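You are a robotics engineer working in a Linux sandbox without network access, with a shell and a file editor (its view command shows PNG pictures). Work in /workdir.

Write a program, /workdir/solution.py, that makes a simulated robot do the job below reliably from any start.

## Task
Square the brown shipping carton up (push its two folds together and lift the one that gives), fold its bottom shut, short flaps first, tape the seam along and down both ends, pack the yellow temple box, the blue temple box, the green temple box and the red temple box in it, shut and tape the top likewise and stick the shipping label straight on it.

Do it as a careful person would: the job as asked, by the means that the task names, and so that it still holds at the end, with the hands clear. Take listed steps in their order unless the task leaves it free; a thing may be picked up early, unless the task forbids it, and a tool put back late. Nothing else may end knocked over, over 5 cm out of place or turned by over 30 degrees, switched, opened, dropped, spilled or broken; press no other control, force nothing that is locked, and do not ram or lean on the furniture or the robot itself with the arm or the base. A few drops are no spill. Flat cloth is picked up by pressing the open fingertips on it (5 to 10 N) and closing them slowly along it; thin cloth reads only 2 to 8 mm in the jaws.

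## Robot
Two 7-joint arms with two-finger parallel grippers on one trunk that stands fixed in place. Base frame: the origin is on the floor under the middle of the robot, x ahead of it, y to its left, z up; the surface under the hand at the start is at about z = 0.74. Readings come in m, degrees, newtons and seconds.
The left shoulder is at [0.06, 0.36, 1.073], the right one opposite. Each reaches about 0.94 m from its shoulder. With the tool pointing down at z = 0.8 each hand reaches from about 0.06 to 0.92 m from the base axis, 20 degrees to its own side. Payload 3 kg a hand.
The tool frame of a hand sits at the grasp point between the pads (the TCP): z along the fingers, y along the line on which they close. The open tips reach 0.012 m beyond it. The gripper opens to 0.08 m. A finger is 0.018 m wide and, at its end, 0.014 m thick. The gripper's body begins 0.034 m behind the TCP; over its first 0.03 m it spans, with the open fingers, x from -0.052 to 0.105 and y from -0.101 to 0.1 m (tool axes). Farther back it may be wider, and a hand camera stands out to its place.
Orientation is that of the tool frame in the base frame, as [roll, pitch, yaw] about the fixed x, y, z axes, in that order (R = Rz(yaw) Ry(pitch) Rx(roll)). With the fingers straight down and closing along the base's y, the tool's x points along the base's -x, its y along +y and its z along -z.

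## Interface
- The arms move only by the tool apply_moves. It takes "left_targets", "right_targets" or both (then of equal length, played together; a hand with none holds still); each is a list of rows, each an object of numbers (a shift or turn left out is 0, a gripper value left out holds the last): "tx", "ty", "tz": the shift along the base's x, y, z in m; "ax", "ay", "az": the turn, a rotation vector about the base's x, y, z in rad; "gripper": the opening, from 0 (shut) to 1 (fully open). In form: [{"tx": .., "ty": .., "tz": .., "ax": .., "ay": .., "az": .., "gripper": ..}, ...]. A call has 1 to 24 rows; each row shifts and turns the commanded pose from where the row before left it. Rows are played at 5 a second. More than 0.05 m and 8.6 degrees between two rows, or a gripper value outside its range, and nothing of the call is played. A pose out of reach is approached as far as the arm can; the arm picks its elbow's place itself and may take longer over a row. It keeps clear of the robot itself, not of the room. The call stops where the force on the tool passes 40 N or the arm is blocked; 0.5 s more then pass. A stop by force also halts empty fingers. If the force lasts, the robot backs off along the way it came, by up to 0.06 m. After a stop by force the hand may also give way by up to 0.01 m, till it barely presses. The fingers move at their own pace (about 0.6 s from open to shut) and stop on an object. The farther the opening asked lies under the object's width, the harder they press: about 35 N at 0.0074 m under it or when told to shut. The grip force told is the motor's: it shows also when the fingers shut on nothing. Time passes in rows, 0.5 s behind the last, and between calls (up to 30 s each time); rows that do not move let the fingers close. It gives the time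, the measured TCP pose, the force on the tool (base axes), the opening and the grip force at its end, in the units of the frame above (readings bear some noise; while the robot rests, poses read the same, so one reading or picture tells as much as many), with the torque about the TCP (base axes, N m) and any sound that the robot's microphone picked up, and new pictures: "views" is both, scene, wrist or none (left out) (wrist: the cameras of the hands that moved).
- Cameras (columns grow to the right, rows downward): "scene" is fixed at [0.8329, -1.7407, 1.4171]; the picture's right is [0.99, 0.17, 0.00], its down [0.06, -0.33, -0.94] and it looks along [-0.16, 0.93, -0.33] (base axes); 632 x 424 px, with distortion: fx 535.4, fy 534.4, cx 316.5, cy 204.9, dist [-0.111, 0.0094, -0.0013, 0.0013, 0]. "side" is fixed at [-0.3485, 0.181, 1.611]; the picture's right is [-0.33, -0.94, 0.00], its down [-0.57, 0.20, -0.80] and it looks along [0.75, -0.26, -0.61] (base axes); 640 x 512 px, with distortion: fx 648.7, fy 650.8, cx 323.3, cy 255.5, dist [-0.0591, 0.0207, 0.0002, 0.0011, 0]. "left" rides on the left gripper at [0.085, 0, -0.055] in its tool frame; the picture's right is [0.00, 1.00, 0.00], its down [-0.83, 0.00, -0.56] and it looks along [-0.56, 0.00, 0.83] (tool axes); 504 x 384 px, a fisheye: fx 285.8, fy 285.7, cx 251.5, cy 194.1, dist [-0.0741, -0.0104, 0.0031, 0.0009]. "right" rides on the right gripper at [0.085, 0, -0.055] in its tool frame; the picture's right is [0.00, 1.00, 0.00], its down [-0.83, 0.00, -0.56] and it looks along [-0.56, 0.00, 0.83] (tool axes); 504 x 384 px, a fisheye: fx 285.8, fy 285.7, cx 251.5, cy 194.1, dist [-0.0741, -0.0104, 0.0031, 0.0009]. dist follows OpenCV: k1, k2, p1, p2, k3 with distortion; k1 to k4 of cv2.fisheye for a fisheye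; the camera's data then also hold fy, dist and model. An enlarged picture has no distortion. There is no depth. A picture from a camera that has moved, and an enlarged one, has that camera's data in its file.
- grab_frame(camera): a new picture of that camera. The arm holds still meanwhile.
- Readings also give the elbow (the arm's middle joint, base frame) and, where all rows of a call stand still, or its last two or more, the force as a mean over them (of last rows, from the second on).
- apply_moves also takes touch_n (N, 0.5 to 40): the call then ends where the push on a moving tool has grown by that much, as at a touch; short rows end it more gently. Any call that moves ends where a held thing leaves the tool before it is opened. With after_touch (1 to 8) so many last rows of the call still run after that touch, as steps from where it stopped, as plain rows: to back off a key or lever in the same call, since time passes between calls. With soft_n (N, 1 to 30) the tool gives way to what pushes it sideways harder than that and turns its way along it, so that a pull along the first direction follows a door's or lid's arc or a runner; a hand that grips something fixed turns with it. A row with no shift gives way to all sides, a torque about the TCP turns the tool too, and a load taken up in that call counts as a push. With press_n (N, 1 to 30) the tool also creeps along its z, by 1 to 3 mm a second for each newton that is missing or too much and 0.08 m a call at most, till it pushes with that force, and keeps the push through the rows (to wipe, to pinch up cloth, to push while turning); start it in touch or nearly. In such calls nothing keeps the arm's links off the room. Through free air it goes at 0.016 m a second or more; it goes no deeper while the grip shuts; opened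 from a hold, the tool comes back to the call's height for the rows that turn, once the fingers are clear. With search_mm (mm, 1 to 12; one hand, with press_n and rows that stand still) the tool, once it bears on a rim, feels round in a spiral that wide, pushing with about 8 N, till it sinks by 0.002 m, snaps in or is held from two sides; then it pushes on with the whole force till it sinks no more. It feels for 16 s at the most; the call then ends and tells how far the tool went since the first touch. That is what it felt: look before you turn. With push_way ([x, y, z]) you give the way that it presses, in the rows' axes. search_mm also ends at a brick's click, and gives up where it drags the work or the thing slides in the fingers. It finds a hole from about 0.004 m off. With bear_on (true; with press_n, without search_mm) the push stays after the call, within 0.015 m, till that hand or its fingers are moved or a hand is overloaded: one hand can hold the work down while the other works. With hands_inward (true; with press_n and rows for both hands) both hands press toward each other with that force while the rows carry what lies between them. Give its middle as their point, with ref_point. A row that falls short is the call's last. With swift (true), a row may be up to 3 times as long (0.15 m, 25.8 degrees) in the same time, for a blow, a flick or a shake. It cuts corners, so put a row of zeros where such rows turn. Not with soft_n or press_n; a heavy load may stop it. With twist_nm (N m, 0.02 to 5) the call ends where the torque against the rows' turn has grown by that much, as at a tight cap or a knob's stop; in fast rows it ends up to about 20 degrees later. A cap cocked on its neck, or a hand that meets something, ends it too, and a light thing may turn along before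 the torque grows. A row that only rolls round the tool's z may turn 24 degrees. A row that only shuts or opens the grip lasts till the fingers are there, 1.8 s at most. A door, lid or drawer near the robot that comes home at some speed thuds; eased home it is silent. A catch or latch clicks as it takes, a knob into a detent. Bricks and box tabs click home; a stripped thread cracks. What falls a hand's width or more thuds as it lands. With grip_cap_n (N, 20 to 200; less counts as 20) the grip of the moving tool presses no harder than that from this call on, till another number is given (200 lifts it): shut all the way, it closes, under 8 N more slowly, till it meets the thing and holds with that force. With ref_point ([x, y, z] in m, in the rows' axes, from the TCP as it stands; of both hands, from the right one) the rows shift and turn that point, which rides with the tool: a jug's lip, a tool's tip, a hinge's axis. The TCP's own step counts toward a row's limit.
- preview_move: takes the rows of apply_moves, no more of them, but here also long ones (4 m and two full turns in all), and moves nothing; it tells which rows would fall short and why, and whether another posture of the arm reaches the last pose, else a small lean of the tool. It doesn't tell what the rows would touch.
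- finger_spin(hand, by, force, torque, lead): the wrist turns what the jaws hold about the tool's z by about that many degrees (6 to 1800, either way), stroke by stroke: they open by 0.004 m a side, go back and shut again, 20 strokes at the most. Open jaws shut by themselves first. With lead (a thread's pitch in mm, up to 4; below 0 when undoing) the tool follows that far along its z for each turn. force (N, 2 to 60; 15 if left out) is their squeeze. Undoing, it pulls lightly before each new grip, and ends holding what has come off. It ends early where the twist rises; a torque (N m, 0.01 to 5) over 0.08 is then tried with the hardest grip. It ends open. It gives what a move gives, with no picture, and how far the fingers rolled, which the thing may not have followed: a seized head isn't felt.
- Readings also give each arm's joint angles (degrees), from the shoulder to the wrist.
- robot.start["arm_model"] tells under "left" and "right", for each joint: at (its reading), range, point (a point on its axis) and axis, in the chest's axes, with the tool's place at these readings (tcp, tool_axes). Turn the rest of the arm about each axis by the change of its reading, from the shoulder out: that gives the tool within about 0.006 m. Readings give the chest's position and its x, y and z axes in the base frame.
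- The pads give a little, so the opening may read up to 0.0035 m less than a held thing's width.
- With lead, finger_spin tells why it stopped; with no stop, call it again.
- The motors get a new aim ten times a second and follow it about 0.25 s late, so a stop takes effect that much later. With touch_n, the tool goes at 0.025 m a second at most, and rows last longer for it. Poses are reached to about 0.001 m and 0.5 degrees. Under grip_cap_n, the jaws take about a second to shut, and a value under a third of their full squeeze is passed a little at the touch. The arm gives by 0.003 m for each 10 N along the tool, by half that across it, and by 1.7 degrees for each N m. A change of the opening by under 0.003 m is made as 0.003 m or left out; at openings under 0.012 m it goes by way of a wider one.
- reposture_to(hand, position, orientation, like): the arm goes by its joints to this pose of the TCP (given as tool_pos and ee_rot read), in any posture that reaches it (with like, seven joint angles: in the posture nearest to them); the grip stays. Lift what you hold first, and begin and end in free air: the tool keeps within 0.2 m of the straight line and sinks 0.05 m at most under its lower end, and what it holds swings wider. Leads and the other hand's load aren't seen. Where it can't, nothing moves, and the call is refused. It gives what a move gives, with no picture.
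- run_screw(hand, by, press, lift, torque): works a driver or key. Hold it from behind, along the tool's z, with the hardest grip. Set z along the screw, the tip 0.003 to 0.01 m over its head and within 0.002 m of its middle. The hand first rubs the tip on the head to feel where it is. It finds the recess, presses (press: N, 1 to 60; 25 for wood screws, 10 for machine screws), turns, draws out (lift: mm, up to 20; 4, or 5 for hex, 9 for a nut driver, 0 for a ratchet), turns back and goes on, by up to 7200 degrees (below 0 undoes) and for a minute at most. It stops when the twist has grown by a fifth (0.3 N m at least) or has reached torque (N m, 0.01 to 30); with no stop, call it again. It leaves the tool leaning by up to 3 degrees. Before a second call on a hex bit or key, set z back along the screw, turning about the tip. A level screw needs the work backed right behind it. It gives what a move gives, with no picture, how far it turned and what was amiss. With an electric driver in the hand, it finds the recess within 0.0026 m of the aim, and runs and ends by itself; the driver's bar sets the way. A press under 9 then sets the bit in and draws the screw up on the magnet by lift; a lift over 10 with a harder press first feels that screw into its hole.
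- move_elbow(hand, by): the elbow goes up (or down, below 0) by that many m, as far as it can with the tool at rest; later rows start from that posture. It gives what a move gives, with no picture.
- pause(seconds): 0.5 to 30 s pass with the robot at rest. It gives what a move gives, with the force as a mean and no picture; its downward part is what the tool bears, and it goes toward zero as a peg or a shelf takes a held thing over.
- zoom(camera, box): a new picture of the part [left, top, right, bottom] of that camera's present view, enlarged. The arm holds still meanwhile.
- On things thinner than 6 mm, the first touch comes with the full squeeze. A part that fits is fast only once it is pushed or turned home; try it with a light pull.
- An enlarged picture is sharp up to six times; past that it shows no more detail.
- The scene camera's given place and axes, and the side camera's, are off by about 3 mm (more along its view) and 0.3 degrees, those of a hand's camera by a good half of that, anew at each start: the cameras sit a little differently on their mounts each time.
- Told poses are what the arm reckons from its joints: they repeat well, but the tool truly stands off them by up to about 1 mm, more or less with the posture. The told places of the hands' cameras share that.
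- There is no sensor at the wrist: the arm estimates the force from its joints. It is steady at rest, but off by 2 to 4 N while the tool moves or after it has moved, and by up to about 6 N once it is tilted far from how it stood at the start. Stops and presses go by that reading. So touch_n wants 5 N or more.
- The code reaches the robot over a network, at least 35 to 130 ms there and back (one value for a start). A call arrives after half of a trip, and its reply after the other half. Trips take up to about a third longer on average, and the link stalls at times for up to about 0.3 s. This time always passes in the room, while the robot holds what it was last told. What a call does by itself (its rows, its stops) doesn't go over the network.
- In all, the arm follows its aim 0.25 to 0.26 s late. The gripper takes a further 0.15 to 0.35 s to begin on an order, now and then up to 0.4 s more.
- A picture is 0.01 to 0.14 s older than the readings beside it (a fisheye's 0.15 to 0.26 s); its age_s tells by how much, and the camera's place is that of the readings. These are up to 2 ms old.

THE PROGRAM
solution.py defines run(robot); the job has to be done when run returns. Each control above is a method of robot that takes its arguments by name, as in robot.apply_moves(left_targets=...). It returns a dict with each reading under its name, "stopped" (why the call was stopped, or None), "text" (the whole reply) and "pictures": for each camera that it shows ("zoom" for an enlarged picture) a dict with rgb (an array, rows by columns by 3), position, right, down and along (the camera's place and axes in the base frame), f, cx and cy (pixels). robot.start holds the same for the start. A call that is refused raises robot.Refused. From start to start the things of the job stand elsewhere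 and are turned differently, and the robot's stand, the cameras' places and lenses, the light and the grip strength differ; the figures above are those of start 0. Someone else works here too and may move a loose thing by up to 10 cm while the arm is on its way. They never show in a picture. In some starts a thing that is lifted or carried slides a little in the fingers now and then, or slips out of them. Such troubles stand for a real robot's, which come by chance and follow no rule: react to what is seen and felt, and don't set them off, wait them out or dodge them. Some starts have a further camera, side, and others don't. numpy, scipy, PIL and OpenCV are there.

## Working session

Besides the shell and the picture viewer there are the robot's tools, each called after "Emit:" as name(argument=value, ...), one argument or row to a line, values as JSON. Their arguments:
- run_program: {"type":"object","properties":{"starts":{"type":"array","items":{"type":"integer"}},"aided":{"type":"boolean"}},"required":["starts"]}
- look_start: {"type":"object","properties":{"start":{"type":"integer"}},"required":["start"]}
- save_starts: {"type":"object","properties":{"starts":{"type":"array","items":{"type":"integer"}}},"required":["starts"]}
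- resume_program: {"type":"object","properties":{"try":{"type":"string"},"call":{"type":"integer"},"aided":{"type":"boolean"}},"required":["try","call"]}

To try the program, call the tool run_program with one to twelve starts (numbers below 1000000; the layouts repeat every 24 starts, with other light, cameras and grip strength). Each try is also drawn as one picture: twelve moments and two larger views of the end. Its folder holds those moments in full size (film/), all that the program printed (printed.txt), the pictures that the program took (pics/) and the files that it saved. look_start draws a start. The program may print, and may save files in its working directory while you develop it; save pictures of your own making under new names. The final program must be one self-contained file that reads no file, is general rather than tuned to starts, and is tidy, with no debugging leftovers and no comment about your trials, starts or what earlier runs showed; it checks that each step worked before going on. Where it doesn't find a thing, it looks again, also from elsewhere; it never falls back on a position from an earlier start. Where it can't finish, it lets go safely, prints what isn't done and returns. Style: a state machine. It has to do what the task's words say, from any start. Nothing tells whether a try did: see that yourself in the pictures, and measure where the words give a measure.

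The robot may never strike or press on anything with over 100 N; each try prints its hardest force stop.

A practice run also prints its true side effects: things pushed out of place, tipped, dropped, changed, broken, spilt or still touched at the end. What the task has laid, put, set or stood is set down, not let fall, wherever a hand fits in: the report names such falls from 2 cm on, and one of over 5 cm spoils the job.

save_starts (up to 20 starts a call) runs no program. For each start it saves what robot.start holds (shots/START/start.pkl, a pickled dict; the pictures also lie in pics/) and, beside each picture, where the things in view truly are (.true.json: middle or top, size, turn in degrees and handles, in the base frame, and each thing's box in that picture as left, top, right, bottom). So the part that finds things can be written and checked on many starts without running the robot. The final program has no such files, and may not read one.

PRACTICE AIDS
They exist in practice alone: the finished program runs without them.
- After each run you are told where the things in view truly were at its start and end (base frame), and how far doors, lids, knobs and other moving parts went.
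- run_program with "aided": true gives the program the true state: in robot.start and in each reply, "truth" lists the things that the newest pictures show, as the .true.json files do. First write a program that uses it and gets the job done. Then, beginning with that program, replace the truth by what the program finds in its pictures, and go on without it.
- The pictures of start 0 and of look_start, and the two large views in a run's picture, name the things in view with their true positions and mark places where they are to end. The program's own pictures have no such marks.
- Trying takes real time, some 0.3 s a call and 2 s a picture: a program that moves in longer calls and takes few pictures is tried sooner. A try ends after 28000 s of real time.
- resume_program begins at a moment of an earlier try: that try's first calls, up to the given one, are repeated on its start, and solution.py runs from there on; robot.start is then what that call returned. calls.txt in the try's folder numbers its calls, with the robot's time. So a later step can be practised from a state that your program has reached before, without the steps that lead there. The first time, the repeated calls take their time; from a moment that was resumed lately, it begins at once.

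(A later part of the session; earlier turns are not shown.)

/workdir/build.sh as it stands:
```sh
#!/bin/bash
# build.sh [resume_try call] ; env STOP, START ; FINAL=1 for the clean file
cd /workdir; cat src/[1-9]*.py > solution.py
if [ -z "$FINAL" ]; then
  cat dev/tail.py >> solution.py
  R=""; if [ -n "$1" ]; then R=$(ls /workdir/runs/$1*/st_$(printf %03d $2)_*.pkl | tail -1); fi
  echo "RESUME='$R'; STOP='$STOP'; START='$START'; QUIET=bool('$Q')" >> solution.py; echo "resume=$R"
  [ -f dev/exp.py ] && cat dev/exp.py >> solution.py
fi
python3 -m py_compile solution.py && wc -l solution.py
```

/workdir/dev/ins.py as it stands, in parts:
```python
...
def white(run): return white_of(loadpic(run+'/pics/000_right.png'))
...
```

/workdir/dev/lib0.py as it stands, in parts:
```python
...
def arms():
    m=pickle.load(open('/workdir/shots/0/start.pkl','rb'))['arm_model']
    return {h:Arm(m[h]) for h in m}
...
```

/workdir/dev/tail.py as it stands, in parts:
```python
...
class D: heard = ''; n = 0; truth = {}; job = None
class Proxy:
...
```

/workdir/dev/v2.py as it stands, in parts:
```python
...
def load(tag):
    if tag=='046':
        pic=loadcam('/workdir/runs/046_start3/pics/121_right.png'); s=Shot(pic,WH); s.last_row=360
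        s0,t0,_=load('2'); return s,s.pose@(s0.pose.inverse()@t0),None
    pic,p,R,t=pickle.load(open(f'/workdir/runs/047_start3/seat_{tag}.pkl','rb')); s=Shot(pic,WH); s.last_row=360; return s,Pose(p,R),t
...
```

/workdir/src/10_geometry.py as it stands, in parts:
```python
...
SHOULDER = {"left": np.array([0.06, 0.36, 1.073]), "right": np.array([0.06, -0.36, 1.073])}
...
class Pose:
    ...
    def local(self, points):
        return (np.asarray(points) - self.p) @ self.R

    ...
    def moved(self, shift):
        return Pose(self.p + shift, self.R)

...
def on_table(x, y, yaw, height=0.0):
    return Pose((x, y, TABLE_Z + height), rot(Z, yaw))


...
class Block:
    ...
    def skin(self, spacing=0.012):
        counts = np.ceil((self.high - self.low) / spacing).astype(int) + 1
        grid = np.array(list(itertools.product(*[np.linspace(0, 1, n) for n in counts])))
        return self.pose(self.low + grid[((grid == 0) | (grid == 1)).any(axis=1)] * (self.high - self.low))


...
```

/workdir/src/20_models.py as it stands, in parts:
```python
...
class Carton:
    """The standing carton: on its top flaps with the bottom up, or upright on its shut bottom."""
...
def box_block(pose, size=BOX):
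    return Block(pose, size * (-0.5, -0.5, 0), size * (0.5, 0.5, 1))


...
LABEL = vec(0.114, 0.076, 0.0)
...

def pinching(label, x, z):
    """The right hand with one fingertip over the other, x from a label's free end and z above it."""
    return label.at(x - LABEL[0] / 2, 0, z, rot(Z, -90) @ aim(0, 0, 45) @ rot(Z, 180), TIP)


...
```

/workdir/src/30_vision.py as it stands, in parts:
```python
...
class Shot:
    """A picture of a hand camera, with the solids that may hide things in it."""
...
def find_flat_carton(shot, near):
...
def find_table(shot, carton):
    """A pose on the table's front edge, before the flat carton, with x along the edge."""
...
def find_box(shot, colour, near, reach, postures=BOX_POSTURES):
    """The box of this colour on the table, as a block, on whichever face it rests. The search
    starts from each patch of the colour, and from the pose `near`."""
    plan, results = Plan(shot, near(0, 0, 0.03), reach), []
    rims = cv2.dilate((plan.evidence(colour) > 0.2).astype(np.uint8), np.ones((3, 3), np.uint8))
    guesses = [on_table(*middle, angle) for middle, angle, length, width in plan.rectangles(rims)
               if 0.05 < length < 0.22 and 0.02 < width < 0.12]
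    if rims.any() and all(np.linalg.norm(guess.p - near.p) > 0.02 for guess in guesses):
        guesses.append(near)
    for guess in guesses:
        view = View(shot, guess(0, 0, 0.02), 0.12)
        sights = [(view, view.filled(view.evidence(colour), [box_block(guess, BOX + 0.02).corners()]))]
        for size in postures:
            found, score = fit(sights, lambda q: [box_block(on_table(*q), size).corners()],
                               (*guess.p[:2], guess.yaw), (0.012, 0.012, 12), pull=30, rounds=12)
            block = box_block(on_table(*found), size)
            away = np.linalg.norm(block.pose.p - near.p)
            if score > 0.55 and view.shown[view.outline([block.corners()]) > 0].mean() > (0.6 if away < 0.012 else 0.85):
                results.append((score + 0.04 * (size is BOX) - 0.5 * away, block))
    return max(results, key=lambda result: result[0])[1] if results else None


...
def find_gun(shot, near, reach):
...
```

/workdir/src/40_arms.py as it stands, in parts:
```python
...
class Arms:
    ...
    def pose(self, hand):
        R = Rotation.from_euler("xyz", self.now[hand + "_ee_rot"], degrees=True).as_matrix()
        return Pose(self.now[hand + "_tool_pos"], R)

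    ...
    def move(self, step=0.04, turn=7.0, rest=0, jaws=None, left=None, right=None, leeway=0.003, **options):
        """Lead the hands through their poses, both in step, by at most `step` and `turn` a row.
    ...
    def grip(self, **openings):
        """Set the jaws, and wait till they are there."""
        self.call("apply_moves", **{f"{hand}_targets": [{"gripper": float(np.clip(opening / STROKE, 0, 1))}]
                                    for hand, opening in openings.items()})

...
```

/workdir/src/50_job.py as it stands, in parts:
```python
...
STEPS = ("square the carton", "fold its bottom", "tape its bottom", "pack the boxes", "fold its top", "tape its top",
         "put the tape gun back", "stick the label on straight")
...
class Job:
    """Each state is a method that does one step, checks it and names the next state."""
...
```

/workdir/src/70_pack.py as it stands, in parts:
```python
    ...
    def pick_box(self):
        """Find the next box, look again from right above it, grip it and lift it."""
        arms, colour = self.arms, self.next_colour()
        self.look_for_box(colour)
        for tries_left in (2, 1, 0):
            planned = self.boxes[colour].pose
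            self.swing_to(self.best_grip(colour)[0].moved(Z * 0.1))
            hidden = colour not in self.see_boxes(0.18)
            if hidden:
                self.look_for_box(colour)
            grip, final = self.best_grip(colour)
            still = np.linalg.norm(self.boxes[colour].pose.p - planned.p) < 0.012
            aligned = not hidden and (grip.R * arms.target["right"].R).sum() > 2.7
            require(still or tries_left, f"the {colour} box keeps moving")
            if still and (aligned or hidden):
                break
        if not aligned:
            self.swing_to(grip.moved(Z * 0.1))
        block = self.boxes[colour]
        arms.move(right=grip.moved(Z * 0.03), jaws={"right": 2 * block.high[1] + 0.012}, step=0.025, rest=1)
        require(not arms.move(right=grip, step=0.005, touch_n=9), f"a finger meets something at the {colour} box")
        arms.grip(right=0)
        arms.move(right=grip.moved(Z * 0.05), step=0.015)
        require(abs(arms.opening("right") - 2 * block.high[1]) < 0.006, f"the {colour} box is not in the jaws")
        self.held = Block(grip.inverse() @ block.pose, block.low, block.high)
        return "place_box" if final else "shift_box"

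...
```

```bash
cd /workdir; python3 - <<'EOF'
p='src/30_vision.py'; s=open(p).read()
s=s.replace('(0.6 if away < 0.012 else 0.85)','(0.4 if away < 0.012 else 0.85)')
open(p,'w').write(s)
p='src/70_pack.py'; s=open(p).read()
s=s.replace('''        arms.move(right=grip.moved(Z * 0.05), step=0.015)
''','''        out = out_from_under(self.label, block)
        arms.move(right=[grip.moved(Z * 0.012 + out), grip.moved(Z * 0.05 + out)], step=0.015)
''')
open(p,'w').write(s)
p='src/20_models.py'; s=open(p).read()
s=s.replace('''def pinching(label, x, z):''','''def out_from_under(label, block):
    """The level shift that takes a block out from under the label's free and sticky end."""
    x, y, _ = label.local(block.skin()).T
    depth = x[(x < 0) & (np.abs(y) < LABEL[1] / 2 + 0.008)] + LABEL[0] / 2 + 0.01
    return -label.R[:, 0] * depth.max(initial=0)


def pinching(label, x, z):''')
open(p,'w').write(s)
EOF
tail -75 runs/083_start113/calls.txt | awk '{printf "%s:%s ", $1, substr($4,1,1)}'; echo
```

```text
259:a 260:a 261:a 262:g 263:a 264:g 265:a 266:a 267:g 268:a 269:a 270:a 271:g 272:a 273:g 274:a 275:a 276:g 277:a 278:a 279:a 280:g 281:a 282:g 283:a 284:a 285:g 286:a 287:a 288:a 289:g 290:a 291:g 292:a 293:a 294:g 295:a 296:a 297:a 298:g 299:a 300:g 301:a 302:a 303:g 304:a 305:a 306:a 307:g 308:a 309:g 310:a 311:a 312:g 313:a 314:a 315:a 316:g 317:a 318:g 319:a 320:a 321:g 322:a 323:a 324:a 325:g 326:a 327:g 328:a 329:a 330:g 331:a 332:r 333:r 
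```

```bash
cd /workdir; cat > dev/exp.py <<'EOF'
def dev_job(robot):
    import json
    D.log = open('log.txt', 'w'); robot = Proxy(robot); run = '/workdir/runs/083_start113/pics/'
    def pic(f):
        d = json.load(open(run + f + '.json')); d['rgb'] = cv2.imread(run + f + '.png')[:, :, ::-1].copy(); return d
    robot.start = dict(robot.start, pictures={h: pic('000_' + h) for h in SHOULDER}); job = Job(robot); D.job = job
    right = Shot(pic('002_right'), job.arms.white['right'])
    job.flat = find_flat_carton(right, right.pose.p); job.table = find_table(right, job.flat)
    job.gun = job.gun_home = find_gun(right, job.flat(0.42, 0, 0), 0.35); job.label = on_table(0.634, 0.139, 45, 0.075)
    job.boxes = {'green': box_block(on_table(0.564, 0.012, 46)), 'red': box_block(on_table(0.468, 0.083, -145))}
    job.carton = Carton(on_table(0.670, -0.266, -82), True, 90, (1.3,) * 4); job.to_do = list(STEPS[3:]); D.n = 271
    return job, 'check_packing'
EOF
STOP=fold_long_flaps ./build.sh; rm dev/exp.py
```

```text
resume=
2093 solution.py
```

Emit:
resume_program(
  try="083_start113",
  call=271,
  aided=true,
)

```text
start 113: the program ran to its end; ended at 796 s after 114 calls; force stops 0; side effects: none; picture: runs/084_start113/film.png
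truly, at the start (base frame, m): brown shipping carton middle [0.645, -0.168, 0.742], turned -45.0 degrees; yellow temple box middle [0.457, -0.094, 0.757], turned 47.0 degrees; brown shipping carton inside top [0.613, -0.2, 0.828], turned -45.0 degrees; blue temple box middle [0.401, -0.037, 0.757], turned 43.0 degrees; green temple box middle [0.564, 0.012, 0.757], turned 46.0 degrees; red temple box middle [0.468, 0.083, 0.757], turned -145.0 degrees; shipping label middle [0.634, 0.139, 0.815], turned -45.0 degrees; label feeder middle [0.653, 0.158, 0.777], turned -45.0 degrees; brown shipping carton left bottom flap middle [0.556, -0.207, 0.749], turned to 0.0 degrees (shut 90.0, open 0.0); brown shipping carton front bottom flap middle [0.579, -0.235, 0.742], turned to 0.0 degrees (shut 90.0, open 0.0); brown shipping carton back bottom flap middle [0.699, -0.355, 0.752], turned to 0.0 degrees (shut 90.0, open 0.0); brown shipping carton left wall middle [0.62, -0.143, 0.749], turned to 2.0 degrees (shut 90.0, open 0.0); brown shipping carton right bottom flap middle [0.726, -0.377, 0.745], turned to -0.0 degrees (shut 90.0, open 0.0); brown shipping carton back wall middle [0.765, -0.288, 0.752], turned to 178.0 degrees (shut 90.0, open 0.0); brown shipping carton right wall middle [0.79, -0.313, 0.745], turned to 2.0 degrees (shut 90.0, open 0.0); brown shipping carton left top flap middle [0.684, -0.08, 0.749], turned to 0.0 degrees (shut 90.0, open 0.0)
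truly, at the end (base frame, m): brown shipping carton middle [0.699, -0.182, 0.792], turned -61.0 degrees; yellow temple box middle [0.588, -0.132, 0.764], turned -149.0 degrees; brown shipping carton inside top [0.623, -0.224, 0.748], turned -61.0 degrees; blue temple box middle [0.684, -0.297, 0.764], turned 29.0 degrees; green temple box middle [0.609, -0.169, 0.764], turned 31.0 degrees; red temple box middle [0.646, -0.232, 0.762], turned -151.0 degrees; shipping label middle [0.634, 0.139, 0.815], turned -45.0 degrees; brown shipping carton back top flap middle [0.55, -0.27, 0.886], turned to 1.0 degrees (shut 90.0, open 0.0); brown shipping carton left top flap middle [0.585, -0.154, 0.855], turned to 68.2 degrees (shut 90.0, open 0.0); brown shipping carton front top flap middle [0.7, -0.181, 0.886], turned to -1.5 degrees (shut 90.0, open 0.0); brown shipping carton right top flap middle [0.663, -0.297, 0.855], turned to 69.1 degrees (shut 90.0, open 0.0); brown shipping carton left wall middle [0.564, -0.12, 0.792], turned to 88.5 degrees (shut 90.0, open 0.0); brown shipping carton back wall middle [0.549, -0.27, 0.792], turned to 91.5 degrees (shut 90.0, open 0.0); brown shipping carton right wall middle [0.684, -0.332, 0.792], turned to 88.5 degrees (shut 90.0, open 0.0); brown shipping carton back bottom flap middle [0.587, -0.249, 0.742], turned to 90.0 degrees (shut 90.0, open 0.0); brown shipping carton left bottom flap middle [0.586, -0.157, 0.745], turned to 89.7 degrees (shut 90.0, open 0.0)
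truly, parts that move: brown shipping carton left bottom flap turns from 90 (shut) to 0 (open) degrees: 0 at the start, -0.4 to 130.4 on the way, 89.7 at the end; brown shipping carton front bottom flap turns from 90 (shut) to 0 (open) degrees: 0 at the start, -1.3 to 90.3 on the way, 90 at the end; brown shipping carton back bottom flap turns from 90 (shut) to 0 (open) degrees: 0 at the start, -4.8 to 90.3 on the way, 90 at the end; brown shipping carton left wall turns from 90 (shut) to 0 (open) degrees: 2 at the start, 2 to 131.4 on the way, 88.5 at the end; brown shipping carton right bottom flap turns from 90 (shut) to 0 (open) degrees: -0 at the start, -0 to 130.9 on the way, 89.7 at the end; brown shipping carton back wall turns from 90 (shut) to 0 (open) degrees: 178 at the start, 48.6 to 178 on the way, 91.5 at the end; brown shipping carton right wall turns from 90 (shut) to 0 (open) degrees: 2 at the start, 2 to 131.4 on the way, 88.5 at the end; brown shipping carton left top flap turns from 90 (shut) to 0 (open) degrees: 0 at the start, -0.8 to 131.5 on the way, 68.2 at the end
271 check_packing t=560 real=0
  273 see d[3 -1] y-82.1 sh91 fl[1 1 1 1] s0.75 err[-1 1] 0.1 Fb90 Lb90 Lw88 
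  273 inside y[-122 -74] b[65 110] | true y[-100 15 24]1 b[90 18 24]-1
273 pick_box t=564 real=6
  275 boxes g[2 0]0 r[1 0]0
  278 boxes g[-3 -0]0 r[-2 -1]2
  281 boxes g[3 0]0 r[1 0]-0
  284 boxes g[-2 -0]0 r[-2 -1]1
290 shift_box t=607 real=41
296 check_packing t=615 real=50
  298 see d[0 0] y-82.1 sh91 fl[1 1 1 1] s0.70 err[-1 0] 0.1 Kb90 Fb90 Lb90 Lw88 
  298 inside y[-122 -73] b[66 111] | true y[-100 15 24]1 b[90 18 24]-1
298 pick_box t=618 real=54
  300 boxes MOVED green[-40 -64 0] g[2 -0]0 r[1 0]0
  302 boxes g[1 0]0 r[1 0]-0
306 place_box t=634 real=72
  309 held c[5 -0 13] tilt7 s0.77 w42 true[5 0 12]
  309 see d[-0 0] y-82.0 sh91 fl[1 1 1 1] s0.79 err[-1 -0] 0.0 Kb90 Fb90 Lb90 Lw88 Rb90 
322 check_packing t=670 real=106
  324 see d[-4 0] y-81.9 sh91 fl[1 1 1 1] s0.74 err[0 0] -0.1 Fb90 Lw88 Rb90 
  324 inside y[-122 -78] b[66 110] g[-77 -35] | true y[-100 15 24]1 b[90 18 24]-0 g[-58 15 24]2
324 pick_box t=671 real=109
  326 boxes r[1 0]0
  328 boxes r[0 1]0
332 place_box t=685 real=121
  335 held c[6 0 14] tilt6 s0.91 w42 true[5 1 13]
  335 see d[0 -0] y-82.1 sh91 fl[1 1 1 1] s0.84 err[-1 1] 0.1 Kb90 Fb90 Lb90 Lw88 Rb90 
342 check_packing t=710 real=145
  344 see d[-0 0] y-82.0 sh91 fl[1 1 1 1] s0.77 err[-0 0] 0.0 Kb90 Fb90 Lw88 Rb90 
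  344 inside y[-122 -78] b[66 111] g[-78 -35] r[-8 36] | true y[-100 15 24]1 b[90 19 24]0 g[-58 15 24]1 r[16 17 22]-1
344 bring_back t=711 real=148
  347 see d[-1 0] y-82.1 sh92 fl[1 1 1 1] s0.83 err[1 0] 0.1 Kb90 Lw88 Rb90 
  363 see d[2 0] y-61.0 sh92 fl[1 1 1 1] s0.76 err[0 0] 0.0 Kb90 Lb90 Lw88 
363 fold_short_flaps t=745 real=183
  375 see d[-0 1] y-60.9 sh92 fl[0 73 1 2] s0.84 err[1 -0] -0.1 Kb90 Lb90 Lw88 Rt69 
  385 see d[1 0] y-61.0 sh91 fl[-0 72 1 72] s0.84 err[0 -0] 0.0 Kb90 Lb90 Lt68 Lw88 Rt69 
385 end fold_long_flaps real=230 ['fold its top', 'tape its top', 'put the tape gun back', 'stick the label on straight'] {'pick_box': 3, 'shift_box': 1}
```

```bash
cd /workdir; sed -n 131,345p src/50_job.py; grep -n "stopped" runs/083_start114/calls.txt runs/083_start112/calls.txt | head
```

```text
    def open_tube(self):
        """Push the two folds together and lift the one that gives."""
        arms, skin, others = self.arms, hand_skin(0), self.obstacles()

        def room(y):
            poses = [pose.moved(self.flat.R[:, 0] * shift) for shear in (2, 50, 84)
                     for pose, shift in zip(self.squeeze_poses(y, shear), (-0.005, 0.008))]
            return min(min(clearance(pose(skin), others) for pose in poses), 0.012) - 0.05 * abs(y + 0.01)

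        for _ in range(3):
            planned, y = self.flat, max(np.arange(-0.035, 0.036, 0.005), key=room)
            left, right = self.squeeze_poses(y, self.shear)
            along = self.flat.R[:, 0]
            arms.fly(left=left.moved(Z * 0.13), right=right.moved(Z * 0.13), jaws={"left": 0, "right": 0}, rest=1)
            self.see_lying([arms.shot(hand) for hand in SHOULDER])
            if np.linalg.norm(self.flat.p - planned.p) < 0.01:
                break
        left, right = self.squeeze_poses(y, self.shear)
        low = 0.012 + 0.03 * sin(self.shear)      # coming from over the carton, the left fingers clear their place
        arms.move(left=[left.moved(Z * z + along * x) for x, z in ((0.023, 0.05), (0.023, low), (-0.007, low))],
                  right=[right.moved(Z * z + along * 0.007) for z in (0.05, 0.012)], step=0.015)
        arms.move(left=[left.moved(-along * 0.005), left], right=right.moved(along * 0.007), step=0.002)
        free = arms.force("right") - arms.force("left")
        for give in np.arange(-0.003, -0.02, -0.002):
            arms.move(right=right.moved(along * give), step=0.002)
            if (arms.force("right") - arms.force("left") - free) @ along > 18:
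                break
        stroke = [self.squeeze_poses(y, s, give + 0.005 * ramp(s, 20, 50))
                  for s in (5, 10, 20, 35, 45, 55, 65, 75, 84, 70, 55, 45)]
        left, right = map(list, zip(*stroke))
        left.append(left[-1].moved(Z * 0.01 - along * 0.008))
        right += [self.squeeze_poses(y, s, give + more)[1] for s, more in ((35, 0.016), (28, 0.032))]
        arms.move(left=left[:9], right=right[:9], step=0.009, turn=3)
        arms.move(left=left[9:], right=right[9:], step=0.012, turn=4)
        arms.fly(left=left[-1].moved(Z * 0.16 - along * 0.01), right=right[-1].moved(Z * 0.14 + along * 0.02))
        self.shear = 32
        self.see_lying(self.take_viewpoints(self.flat(0.075, 0, 0.04)))
        require(self.shear > 17, "the carton did not stay open")
        return "stand_up"

    def stand_up(self):
        """Pinch the upper bottom flap and swing the carton onto its top flaps."""
        arms, flat = self.arms, self.flat
        x, height = SHORT / 2 * cos(self.shear) + 0.015, 1.5 * BOARD + SHORT * sin(self.shear)
        half = WALL / 2 + FLAP
        length = 2 * half - 0.011
        middle_y = np.clip(flat.local(self.table(self.table.local(flat(x, 0, 0))[0], 0.15, 0))[1], -0.09, 0.06)

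        def holding(y, z, pitch):
            return flat.at(x, y, z, aim(0, 0, 90 - pitch))

        pitch = next(p for p in range(28, 50, 2) if height + 0.035 * sin(p) - 0.101 * cos(p) > 0.008 or p == 48)
        pinch = holding(half - length, height, pitch)
        back = -flat.R[:, 1]
        arms.fly(right=flat.at(x, -0.2, 0.26, aim(0, 0, 20)), jaws={"right": 0.036})
        arms.reposture("right", pinch.moved(back * 0.06 + Z * 0.07), (-50, 25, 35, 134, 95, 36, -60))
        arms.move(right=[pinch.moved(back * 0.045 + Z * 0.012), pinch], step=0.015)
        shear = self.shear + 9      # lifted, the tube opens further
        foot, height = middle_y - SHORT / 2 * sin(shear), 1.5 * BOARD + SHORT * sin(shear)
        places = [Carton(flat.at(x - 0.015 - shift, middle_y, 0), False, shear + 8) for shift in np.arange(0, 0.1, 0.02)]
        places[1:] = [place for place in places[1:]
                      if min(clearance(board.skin(), self.obstacles()) for board in place.boards()) > 0.025]
        carton = next((place for place in places if slack("left", flap_grips(place.pose, place.shear)[0]) > 0.015), places[-1])
        swing = [holding(half + (foot - half) * ramp(t, pitch, 90) - length * cos(t) + height * sin(t),
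                         length * sin(t) + height * cos(t) + 0.028 * ramp(t, pitch, 70), max(pitch, t))
                 .moved((carton.pose.p - places[0].pose.p) * ramp(t, 55, 90))
                 for t in (4, 14, 24, pitch - 4, 52, 62, 75, 90)]
        arms.grip(right=0.015)      # shut at once, the slanting jaws would crease the flap
        for pose in swing[:4]:
            with contextlib.suppress(Trouble):      # the robot halts where the flap comes loose between the jaws
                arms.move(right=pose, step=0.012)
        arms.grip(right=0)
        require(arms.holds_board("right"), "the flap is not in the jaws")
        arms.move(right=swing[4:], step=0.025, turn=5)
        arms.move(right=swing[-1].moved(-Z * 0.032), step=0.002, touch_n=6)
        arms.grip(right=0.036)
        arms.fly(right=swing[-1].moved(Z * 0.05))
        self.carton = carton
        self.see_carton(shear=6)
        return "square"

    def work_poses(self):
        """Places for folding and taping, the best for both hands' reach first."""
        start = self.table.local(SHOULDER["left"])[0] + 0.81
        return [self.table.at(start + shift, 0.133, 0, rot(Z, -15)) for shift in np.arange(0, 0.12, 0.01)]

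    def work_pose(self):
        outline = Block(Pose(), (-LONG / 2, -SHORT / 2, 0), (LONG / 2, SHORT / 2, 0.03)).skin()
        poses = self.work_poses()
        return next((pose for pose in poses if clearance(pose(outline), self.obstacles()) > 0.018), poses[-1])

    def misplaced(self):
        off = self.work_pose().inverse() @ self.carton.pose
        return np.linalg.norm(off.p) > 0.02 or abs(off.yaw) > 7

    def square(self):
        """Take both short flaps and bend the carton past square, so that it springs back to it."""
        self.review_boxes()
        arms, carton, goal = self.arms, self.carton, self.work_pose()
        offset = next(e for e in np.arange(0, 0.06, 0.01)
                      if slack("left", flap_grips(carton.pose, carton.shear, 0.045, e)[0]) > 0.012 or e > 0.045)
        aloft = self.work_poses()[0].at(-offset, 0.01, 0)

        def holding_between(a, b, share, shear):
            pose = on_table(*(a.p + share * (b.p - a.p))[:2], a.yaw + share * wrap(b.yaw - a.yaw))
            return flap_grips(pose, shear, 0.045, offset)

        left, right = flap_grips(carton.pose, carton.shear, 0, offset)
        over, high = left.moved(Z * 0.05 - left.R[:, 2] * 0.03), right.moved(Z * 0.12 + self.table.R[:, 0] * 0.03)
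        arms.reposture("right", high, (-60, 45, 77, 98, -49, 66, 15))      # the elbow makes way for the left wrist
        arms.fly(left=[Pose(over.p + Z * 0.05 - self.table.R[:, 0] * 0.15, aim(self.table.yaw - 80)), over],
                 right=[high, right.moved(Z * 0.06)], jaws={"left": 0.034, "right": 0.034})
        arms.move(left=[left.moved(Z * 0.03), left], right=[right.moved(Z * 0.03), right], step=0.015)
        arms.grip(left=0, right=0)
        require(all(map(arms.holds_board, SHOULDER)), "a short flap is not in the jaws")
        path = [holding_between(carton.pose, aloft, ramp(s, carton.shear, 90), s)
                for s in np.linspace(carton.shear, 137, 12)]
        path += [holding_between(aloft, goal, ramp(s, 115, 88), s) for s in (125, 110, 98, 88)]
        path += [flap_grips(goal, 88, z, offset) for z in (0.008, 0)]
        left, right = map(list, zip(*path))
        arms.move(left=left, right=right, step=0.015, turn=5)
        arms.grip(left=0.034, right=0.034)
        arms.fly(left=left[-1].moved(Z * 0.06), right=right[-1].moved(Z * 0.06))
        arms.fly(left=Pose(left[-1].p + Z * 0.12 - self.table.R[:, 0] * 0.12, aim(self.table.yaw - 60)),
                 right=right[-1].moved(Z * 0.18))
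        self.carton = Carton(goal, False, 88)
        require(self.see_carton(shear=4).shear > 80, "the carton is not square")
        self.done("square the carton")
        return "fold_short_flaps"

    # ---- folding

    def fold_short_flaps(self):
        """Lead each short flap in by its rim, so far that it stays nearly shut."""
        arms = self.arms
        self.park("left", "right")
        if self.misplaced():
            return "bring_back"
        for side, flap in ((1, RIGHT), (-1, LEFT)):
            carton = self.carton
            if carton.flaps[flap] > 62:
                continue

            def pressing(angle):
                reach, out = (FLAP - 0.002, 0.008) if angle <= 90 else (0.059, -FINGER)
                return carton.pose.at(side * (LONG / 2 + 0.0015 - reach * sin(angle) + out), y,
                                      carton.crease - INSET + reach * cos(angle) + 0.002 * sin(angle), aim(90, -12), TIP)

            first = carton.flaps[flap]
            y = 0.017 + FLAP / 2 * (sin(carton.flaps[NEAR]) - sin(carton.flaps[FAR]))      # between the long flaps
            arms.fly(left=PARKED["left"], right=pressing(first).moved(Z * (0.12 - FLAP * cos(first))),
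                     jaws={"right": 0}, rest=1)
            arms.move(right=[pressing(first).moved(Z * 0.008), pressing(first)], step=0.006)
            arms.move(right=[pressing(a) for a in (8, 16, 24, 35, 45) if a > first] or pressing(first), step=0.009)
            require(not arms.move(right=[pressing(a) for a in (55, 65, 78, 90) if a > first], step=0.005, touch_n=13),
                    "the hand does not pass between the long flaps")
            arms.move(right=[pressing(a) for a in (100, 110, 120, 130, 134 if carton.upright else 138)], step=0.005, touch_n=12)
            arms.move(right=arms.target["right"].moved(Z * 0.07), step=0.015)
            arms.fly(right=pressing(90).moved(Z * 0.14))
            carton.flaps[flap] = 72
            self.see_carton(flaps=[10 if i == flap else 3 for i in range(4)])
            require(self.carton.flaps[flap] > 62, "a short flap did not stay down")
        return "fold_long_flaps"

    def fold_long_flaps(self):
        """Hold the short flaps down, fold the long ones over them and keep the seam shut."""
        arms, carton = self.arms, self.carton
        at, crease, hinge = carton.pose.at, carton.crease, SHORT / 2 + BOARD / 2

        def pushing_far(angle):
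            return at(-0.102, hinge - 0.058 * sin(angle) + 0.002 * cos(angle) + FINGER,
                      crease + 0.058 * cos(angle) + 0.002 * sin(angle), aim(0, 55), HEEL)

        def pressing_near(angle):
            reach = FLAP - self.rim_press
            return at(0.03, reach * sin(angle) - hinge - 0.004, crease + reach * cos(angle) + 0.002 * sin(angle), aim(90), TIP)

        lean, hold = min(carton.flaps[FAR], 0) - 12, at(0, -0.04, crease - 0.005, aim(90, 8), TIP)
        arms.fly(right=hold.moved(Z * 0.125), left=at(-0.26, 0.06, crease + 0.15, aim(0, 45)),
                 jaws={"right": STROKE, "left": 0}, rest=1)
        arms.move(right=hold.moved(Z * 0.04), step=0.02)
        arms.move(right=hold, step=0.008)
        arms.move(left=[pushing_far(lean).moved(carton.pose.R @ vec(-0.068, 0, 0.022)), pushing_far(lean)], step=0.025)
        arms.move(left=[pushing_far(a) for a in (0, 10, 20, 30, 45, 60, 75, 90)]
                  + [at(-0.102, 0.0425, crease - 0.0025, aim(0, 55), HEEL)], step=0.008)
        require(arms.force("left")[2] < 20, "the far flap does not go down")
        arms.fly(right=hold.moved(Z * 0.125), step=0.03)
        arms.move(right=[pressing_near(0).moved(Z * 0.035), pressing_near(0).moved(Z * 0.008)],
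                  jaws={"right": 0}, step=0.015, rest=2)
        arms.move(right=[pressing_near(a) for a in (0, 8, 16, 24, 35, 45, 55, 65, 78, 90)]
                  + [at(0.03, 0, crease - 0.001, aim(90), TIP)], step=0.007)
        arms.move(left=[at(-0.102, 0.04, crease + 0.028, aim(0, 55), HEEL), self.holding_seam(0.03)],
                  jaws={"left": 0.048}, step=0.015, rest=2)
        arms.move(left=self.holding_seam(-0.008), step=0.007)
        arms.move(right=at(0.04, 0, crease + 0.06, aim(90)))
        carton.flaps[:], self.taped, self.strips = 90, False, 0
        if not self.looks_shut():
            self.rim_press = min(self.rim_press + 0.001, 0.005)
            raise Trouble("a long flap is not down")
        self.done("fold its top" if carton.upright else "fold its bottom")
        return "find_gun_home"

    def looks_shut(self):
        """Measure the carton with the right hand alone, while the left one holds its seam."""
        pose = self.carton.pose
        self.arms.fly(right=looking_at(pose(0.04, 0, self.carton.crease), 0.3, aim(pose.yaw + 90, 20)), rest=1)
        return min(self.see_carton([self.arms.shot("right")], spread=0.006, flaps=SHUT, doubt=True).flaps) > 78

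    def holding_seam(self, height):
        """The left hand's open fingers on both long flaps, at their left end."""
        return self.carton.pose.at(-0.1, 0, self.carton.crease + height, aim(0, 50), HEEL)

    def holds_seam(self):
        return np.linalg.norm(self.arms.pose("left").p - self.holding_seam(0).p) < 0.02
```

```bash
cd /workdir; cp -r src hist/src_085; Q=1 ./build.sh
```

```text
resume=
2081 solution.py
```

Emit:
run_program(
  starts=[139,141,129,127,123,122,124,125,120,128,133,143],
  aided=true,
)

```text
start 139: the program ran to its end; ended at 1039 s after 500 calls; force stops 0; side effects: none; picture: runs/085_start139/film.png
truly, at the start (base frame, m): brown shipping carton middle [0.645, -0.168, 0.742], turned -45.0 degrees; yellow temple box middle [0.457, -0.094, 0.757], turned 47.0 degrees; brown shipping carton inside top [0.613, -0.2, 0.828], turned -45.0 degrees; blue temple box middle [0.366, -0.04, 0.757], turned -133.0 degrees; green temple box middle [0.564, 0.012, 0.757], turned 46.0 degrees; red temple box middle [0.477, 0.099, 0.757], turned -122.0 degrees; shipping label middle [0.634, 0.139, 0.815], turned -45.0 degrees; label feeder middle [0.653, 0.158, 0.777], turned -45.0 degrees; brown shipping carton left bottom flap middle [0.556, -0.207, 0.749], turned to 0.0 degrees (shut 90.0, open 0.0); brown shipping carton front bottom flap middle [0.578, -0.235, 0.742], turned to 0.0 degrees (shut 90.0, open 0.0); brown shipping carton left wall middle [0.62, -0.144, 0.749], turned to 2.0 degrees (shut 90.0, open 0.0); brown shipping carton back bottom flap middle [0.699, -0.355, 0.752], turned to 0.0 degrees (shut 90.0, open 0.0); brown shipping carton right bottom flap middle [0.726, -0.377, 0.745], turned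 to -0.0 degrees (shut 90.0, open 0.0); brown shipping carton left top flap middle [0.684, -0.08, 0.749], turned to 0.0 degrees (shut 90.0, open 0.0); brown shipping carton back wall middle [0.765, -0.289, 0.752], turned to 178.0 degrees (shut 90.0, open 0.0); brown shipping carton front top flap middle [0.711, -0.102, 0.742], turned to 0.0 degrees (shut 90.0, open 0.0)
truly, at the end (base frame, m): brown shipping carton middle [0.7, -0.182, 0.792], turned -62.0 degrees; yellow temple box middle [0.586, -0.135, 0.764], turned 32.0 degrees; brown shipping carton inside top [0.623, -0.223, 0.748], turned -62.0 degrees; blue temple box middle [0.676, -0.303, 0.764], turned -156.0 degrees; green temple box middle [0.611, -0.169, 0.764], turned 32.0 degrees; red temple box middle [0.643, -0.229, 0.762], turned -152.0 degrees; shipping label middle [0.672, -0.217, 0.845], turned 28.0 degrees; brown shipping carton right top flap middle [0.661, -0.296, 0.839], turned to 89.9 degrees (shut 90.0, open 0.0); brown shipping carton back top flap middle [0.588, -0.249, 0.843], turned to 90.0 degrees (shut 90.0, open 0.0); brown shipping carton back wall middle [0.55, -0.27, 0.792], turned to 92.2 degrees (shut 90.0, open 0.0); brown shipping carton right wall middle [0.683, -0.333, 0.792], turned to 87.8 degrees (shut 90.0, open 0.0); brown shipping carton front top flap middle [0.662, -0.202, 0.843], turned to 90.1 degrees (shut 90.0, open 0.0)
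truly, parts that move: brown shipping carton left bottom flap turns from 90 (shut) to 0 (open) degrees: 0 at the start, -0.5 to 130.9 on the way, 89.7 at the end; brown shipping carton front bottom flap turns from 90 (shut) to 0 (open) degrees: 0 at the start, -0.9 to 90.3 on the way, 90 at the end; brown shipping carton left wall turns from 90 (shut) to 0 (open) degrees: 2 at the start, 2 to 132.2 on the way, 87.8 at the end; brown shipping carton back bottom flap turns from 90 (shut) to 0 (open) degrees: 0 at the start, -4.8 to 90.3 on the way, 90 at the end; brown shipping carton right bottom flap turns from 90 (shut) to 0 (open) degrees: -0 at the start, -0.6 to 132.6 on the way, 89.7 at the end; brown shipping carton left top flap turns from 90 (shut) to 0 (open) degrees: 0 at the start, -0.4 to 131.4 on the way, 89.9 at the end; brown shipping carton back wall turns from 90 (shut) to 0 (open) degrees: 178 at the start, 47.8 to 178 on the way, 92.2 at the end; brown shipping carton front top flap turns from 90 (shut) to 0 (open) degrees: 0 at the start, -5.3 to 90.3 on the way, 90.1 at the end
233 TROUBLE pick_box stopped in row 4 (right hand): the held thing left the tool; the commanded pose is now the measured one ['pick_box:1549', 'move:692']
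500 end None real=1259 [] {'take_gun': 2, 'pick_box': 5}

start 141: the program ran to its end; ended at 622 s after 303 calls; force stops 0; side effects: ship gun on the floor; picture: runs/085_start141/film.png
truly, at the start (base frame, m): brown shipping carton middle [0.645, -0.168, 0.742], turned -45.0 degrees; yellow temple box middle [0.457, -0.094, 0.757], turned 47.0 degrees; brown shipping carton inside top [0.613, -0.2, 0.828], turned -45.0 degrees; blue temple box middle [0.395, -0.018, 0.757], turned 134.0 degrees; green temple box middle [0.572, -0.018, 0.757], turned 57.0 degrees; red temple box middle [0.47, 0.049, 0.757], turned -51.0 degrees; shipping label middle [0.634, 0.139, 0.815], turned -45.0 degrees; label feeder middle [0.653, 0.158, 0.777], turned -45.0 degrees; brown shipping carton left bottom flap middle [0.556, -0.207, 0.749], turned to 0.0 degrees (shut 90.0, open 0.0); brown shipping carton front bottom flap middle [0.578, -0.235, 0.742], turned to 0.0 degrees (shut 90.0, open 0.0); brown shipping carton left wall middle [0.62, -0.144, 0.749], turned to 2.0 degrees (shut 90.0, open 0.0); brown shipping carton back bottom flap middle [0.699, -0.355, 0.752], turned to 0.0 degrees (shut 90.0, open 0.0); brown shipping carton back wall middle [0.765, -0.289, 0.752], turned to 178.0 degrees (shut 90.0, open 0.0); brown shipping carton right bottom flap middle [0.726, -0.377, 0.745], turned to -0.0 degrees (shut 90.0, open 0.0); brown shipping carton left top flap middle [0.684, -0.08, 0.749], turned to 0.0 degrees (shut 90.0, open 0.0); carton leaflet middle [0.902, -0.046, 0.888], turned -45.0 degrees
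truly, at the end (base frame, m): brown shipping carton middle [0.552, -0.256, 0.876], turned -58.0 degrees; yellow temple box middle [0.457, -0.094, 0.757], turned 47.0 degrees; brown shipping carton inside top [0.626, -0.21, 0.921], turned -58.0 degrees; blue temple box middle [0.395, -0.018, 0.757], turned 134.0 degrees; green temple box middle [0.572, -0.018, 0.757], turned 57.0 degrees; red temple box middle [0.47, 0.049, 0.757], turned -51.0 degrees; shipping label middle [0.634, 0.139, 0.815], turned -45.0 degrees; brown shipping carton front bottom flap middle [0.589, -0.233, 0.927], turned to 90.2 degrees (shut 90.0, open 0.0); brown shipping carton right bottom flap middle [0.671, -0.279, 0.923], turned to 90.0 degrees (shut 90.0, open 0.0); brown shipping carton right wall middle [0.692, -0.316, 0.876], turned to 87.8 degrees (shut 90.0, open 0.0); brown shipping carton back bottom flap middle [0.666, -0.192, 0.927], turned to 90.3 degrees (shut 90.0, open 0.0); brown shipping carton left bottom flap middle [0.585, -0.147, 0.923], turned to 90.0 degrees (shut 90.0, open 0.0); brown shipping carton front top flap middle [0.552, -0.257, 0.783], turned to -1.1 degrees (shut 90.0, open 0.0); brown shipping carton right top flap middle [0.692, -0.315, 0.787], turned to 1.1 degrees (shut 90.0, open 0.0)
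truly, parts that move: brown shipping carton left bottom flap turns from 90 (shut) to 0 (open) degrees: 0 at the start, 0 to 130.3 on the way, 90 at the end; brown shipping carton front bottom flap turns from 90 (shut) to 0 (open) degrees: 0 at the start, -0.7 to 90.3 on the way, 90.2 at the end; brown shipping carton left wall turns from 90 (shut) to 0 (open) degrees: 2 at the start, 2 to 132.6 on the way, 87.8 at the end; brown shipping carton back bottom flap turns from 90 (shut) to 0 (open) degrees: 0 at the start, -5.3 to 90.3 on the way, 90.3 at the end; brown shipping carton back wall turns from 90 (shut) to 0 (open) degrees: 178 at the start, 47.4 to 178 on the way, 92.2 at the end; brown shipping carton right bottom flap turns from 90 (shut) to 0 (open) degrees: -0 at the start, -0 to 130.6 on the way, 90 at the end; brown shipping carton left top flap turns from 90 (shut) to 0 (open) degrees: 0 at the start, -0.7 to 0 on the way, -0.5 at the end; brown shipping carton right wall turns from 90 (shut) to 0 (open) degrees: 2 at the start, 2 to 132.6 on the way, 87.8 at the end
161 TROUBLE return_gun stopped (right hand): the held thing left the tool; the commanded pose is now the measured one ['return_gun:1308', 'carry_gun:1185']
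195 TROUBLE find_gun_home the tape gun can't be seen ['find_gun_home:1121', 'sg:2012']
248 TROUBLE find_gun_home the tape gun can't be seen ['find_gun_home:1121', 'sg:2012']
295 TROUBLE find_gun_home a pose is out of reach ['find_gun_home:1121', 'sg:2012']
300 TROUBLE look_again_for_gun a pose is out of reach ['look_again_for_gun:1386', 'sg:2012']
303 end None real=799 ['tape its bottom', 'pack the boxes', 'fold its top', 'tape its top', 'put the tape gun back', 'stick the label on straight'] {'take_gun': 1}

start 129: the program ran to its end; ended at 1045 s after 491 calls; force stops 0; side effects: none; picture: runs/085_start129/film.png
truly, at the start (base frame, m): brown shipping carton middle [0.652, -0.176, 0.742], turned -59.0 degrees; yellow temple box middle [0.427, -0.143, 0.757], turned 56.0 degrees; brown shipping carton inside top [0.614, -0.199, 0.828], turned -59.0 degrees; blue temple box middle [0.361, -0.09, 0.757], turned -128.0 degrees; green temple box middle [0.522, -0.03, 0.757], turned -157.0 degrees; red temple box middle [0.455, 0.035, 0.757], turned 58.0 degrees; shipping label middle [0.575, 0.122, 0.815], turned -57.0 degrees; label feeder middle [0.597, 0.136, 0.777], turned -57.0 degrees; brown shipping carton left bottom flap middle [0.557, -0.193, 0.749], turned to 0.0 degrees (shut 90.0, open 0.0); brown shipping carton front bottom flap middle [0.572, -0.225, 0.742], turned to 0.0 degrees (shut 90.0, open 0.0); brown shipping carton back bottom flap middle [0.66, -0.37, 0.752], turned to 0.0 degrees (shut 90.0, open 0.0); brown shipping carton left wall middle [0.634, -0.146, 0.749], turned to 2.0 degrees (shut 90.0, open 0.0); brown shipping carton right bottom flap middle [0.681, -0.398, 0.745], turned to -0.0 degrees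 (shut 90.0, open 0.0); brown shipping carton back wall middle [0.74, -0.322, 0.752], turned to 178.0 degrees (shut 90.0, open 0.0); brown shipping carton right wall middle [0.758, -0.352, 0.745], turned to 2.0 degrees (shut 90.0, open 0.0); brown shipping carton left top flap middle [0.711, -0.1, 0.749], turned to 0.0 degrees (shut 90.0, open 0.0)
truly, at the end (base frame, m): brown shipping carton middle [0.666, -0.216, 0.792], turned -61.0 degrees; yellow temple box middle [0.558, -0.173, 0.764], turned 35.0 degrees; brown shipping carton inside top [0.59, -0.258, 0.748], turned -61.0 degrees; blue temple box middle [0.652, -0.338, 0.764], turned -151.0 degrees; green temple box middle [0.632, -0.3, 0.764], turned 29.0 degrees; red temple box middle [0.601, -0.242, 0.762], turned 30.0 degrees; shipping label middle [0.636, -0.253, 0.845], turned 29.0 degrees; brown shipping carton right top flap middle [0.629, -0.33, 0.839], turned to 89.9 degrees (shut 90.0, open 0.0); brown shipping carton back top flap middle [0.555, -0.285, 0.843], turned to 90.0 degrees (shut 90.0, open 0.0); brown shipping carton back wall middle [0.518, -0.307, 0.792], turned to 92.2 degrees (shut 90.0, open 0.0); brown shipping carton right wall middle [0.652, -0.367, 0.792], turned to 87.8 degrees (shut 90.0, open 0.0); brown shipping carton front top flap middle [0.628, -0.237, 0.843], turned to 90.2 degrees (shut 90.0, open 0.0); brown shipping carton left top flap middle [0.554, -0.192, 0.839], turned to 89.9 degrees (shut 90.0, open 0.0); brown shipping carton right bottom flap middle [0.629, -0.33, 0.745], turned to 89.7 degrees (shut 90.0, open 0.0); brown shipping carton back bottom flap middle [0.555, -0.285, 0.742], turned to 90.0 degrees (shut 90.0, open 0.0)
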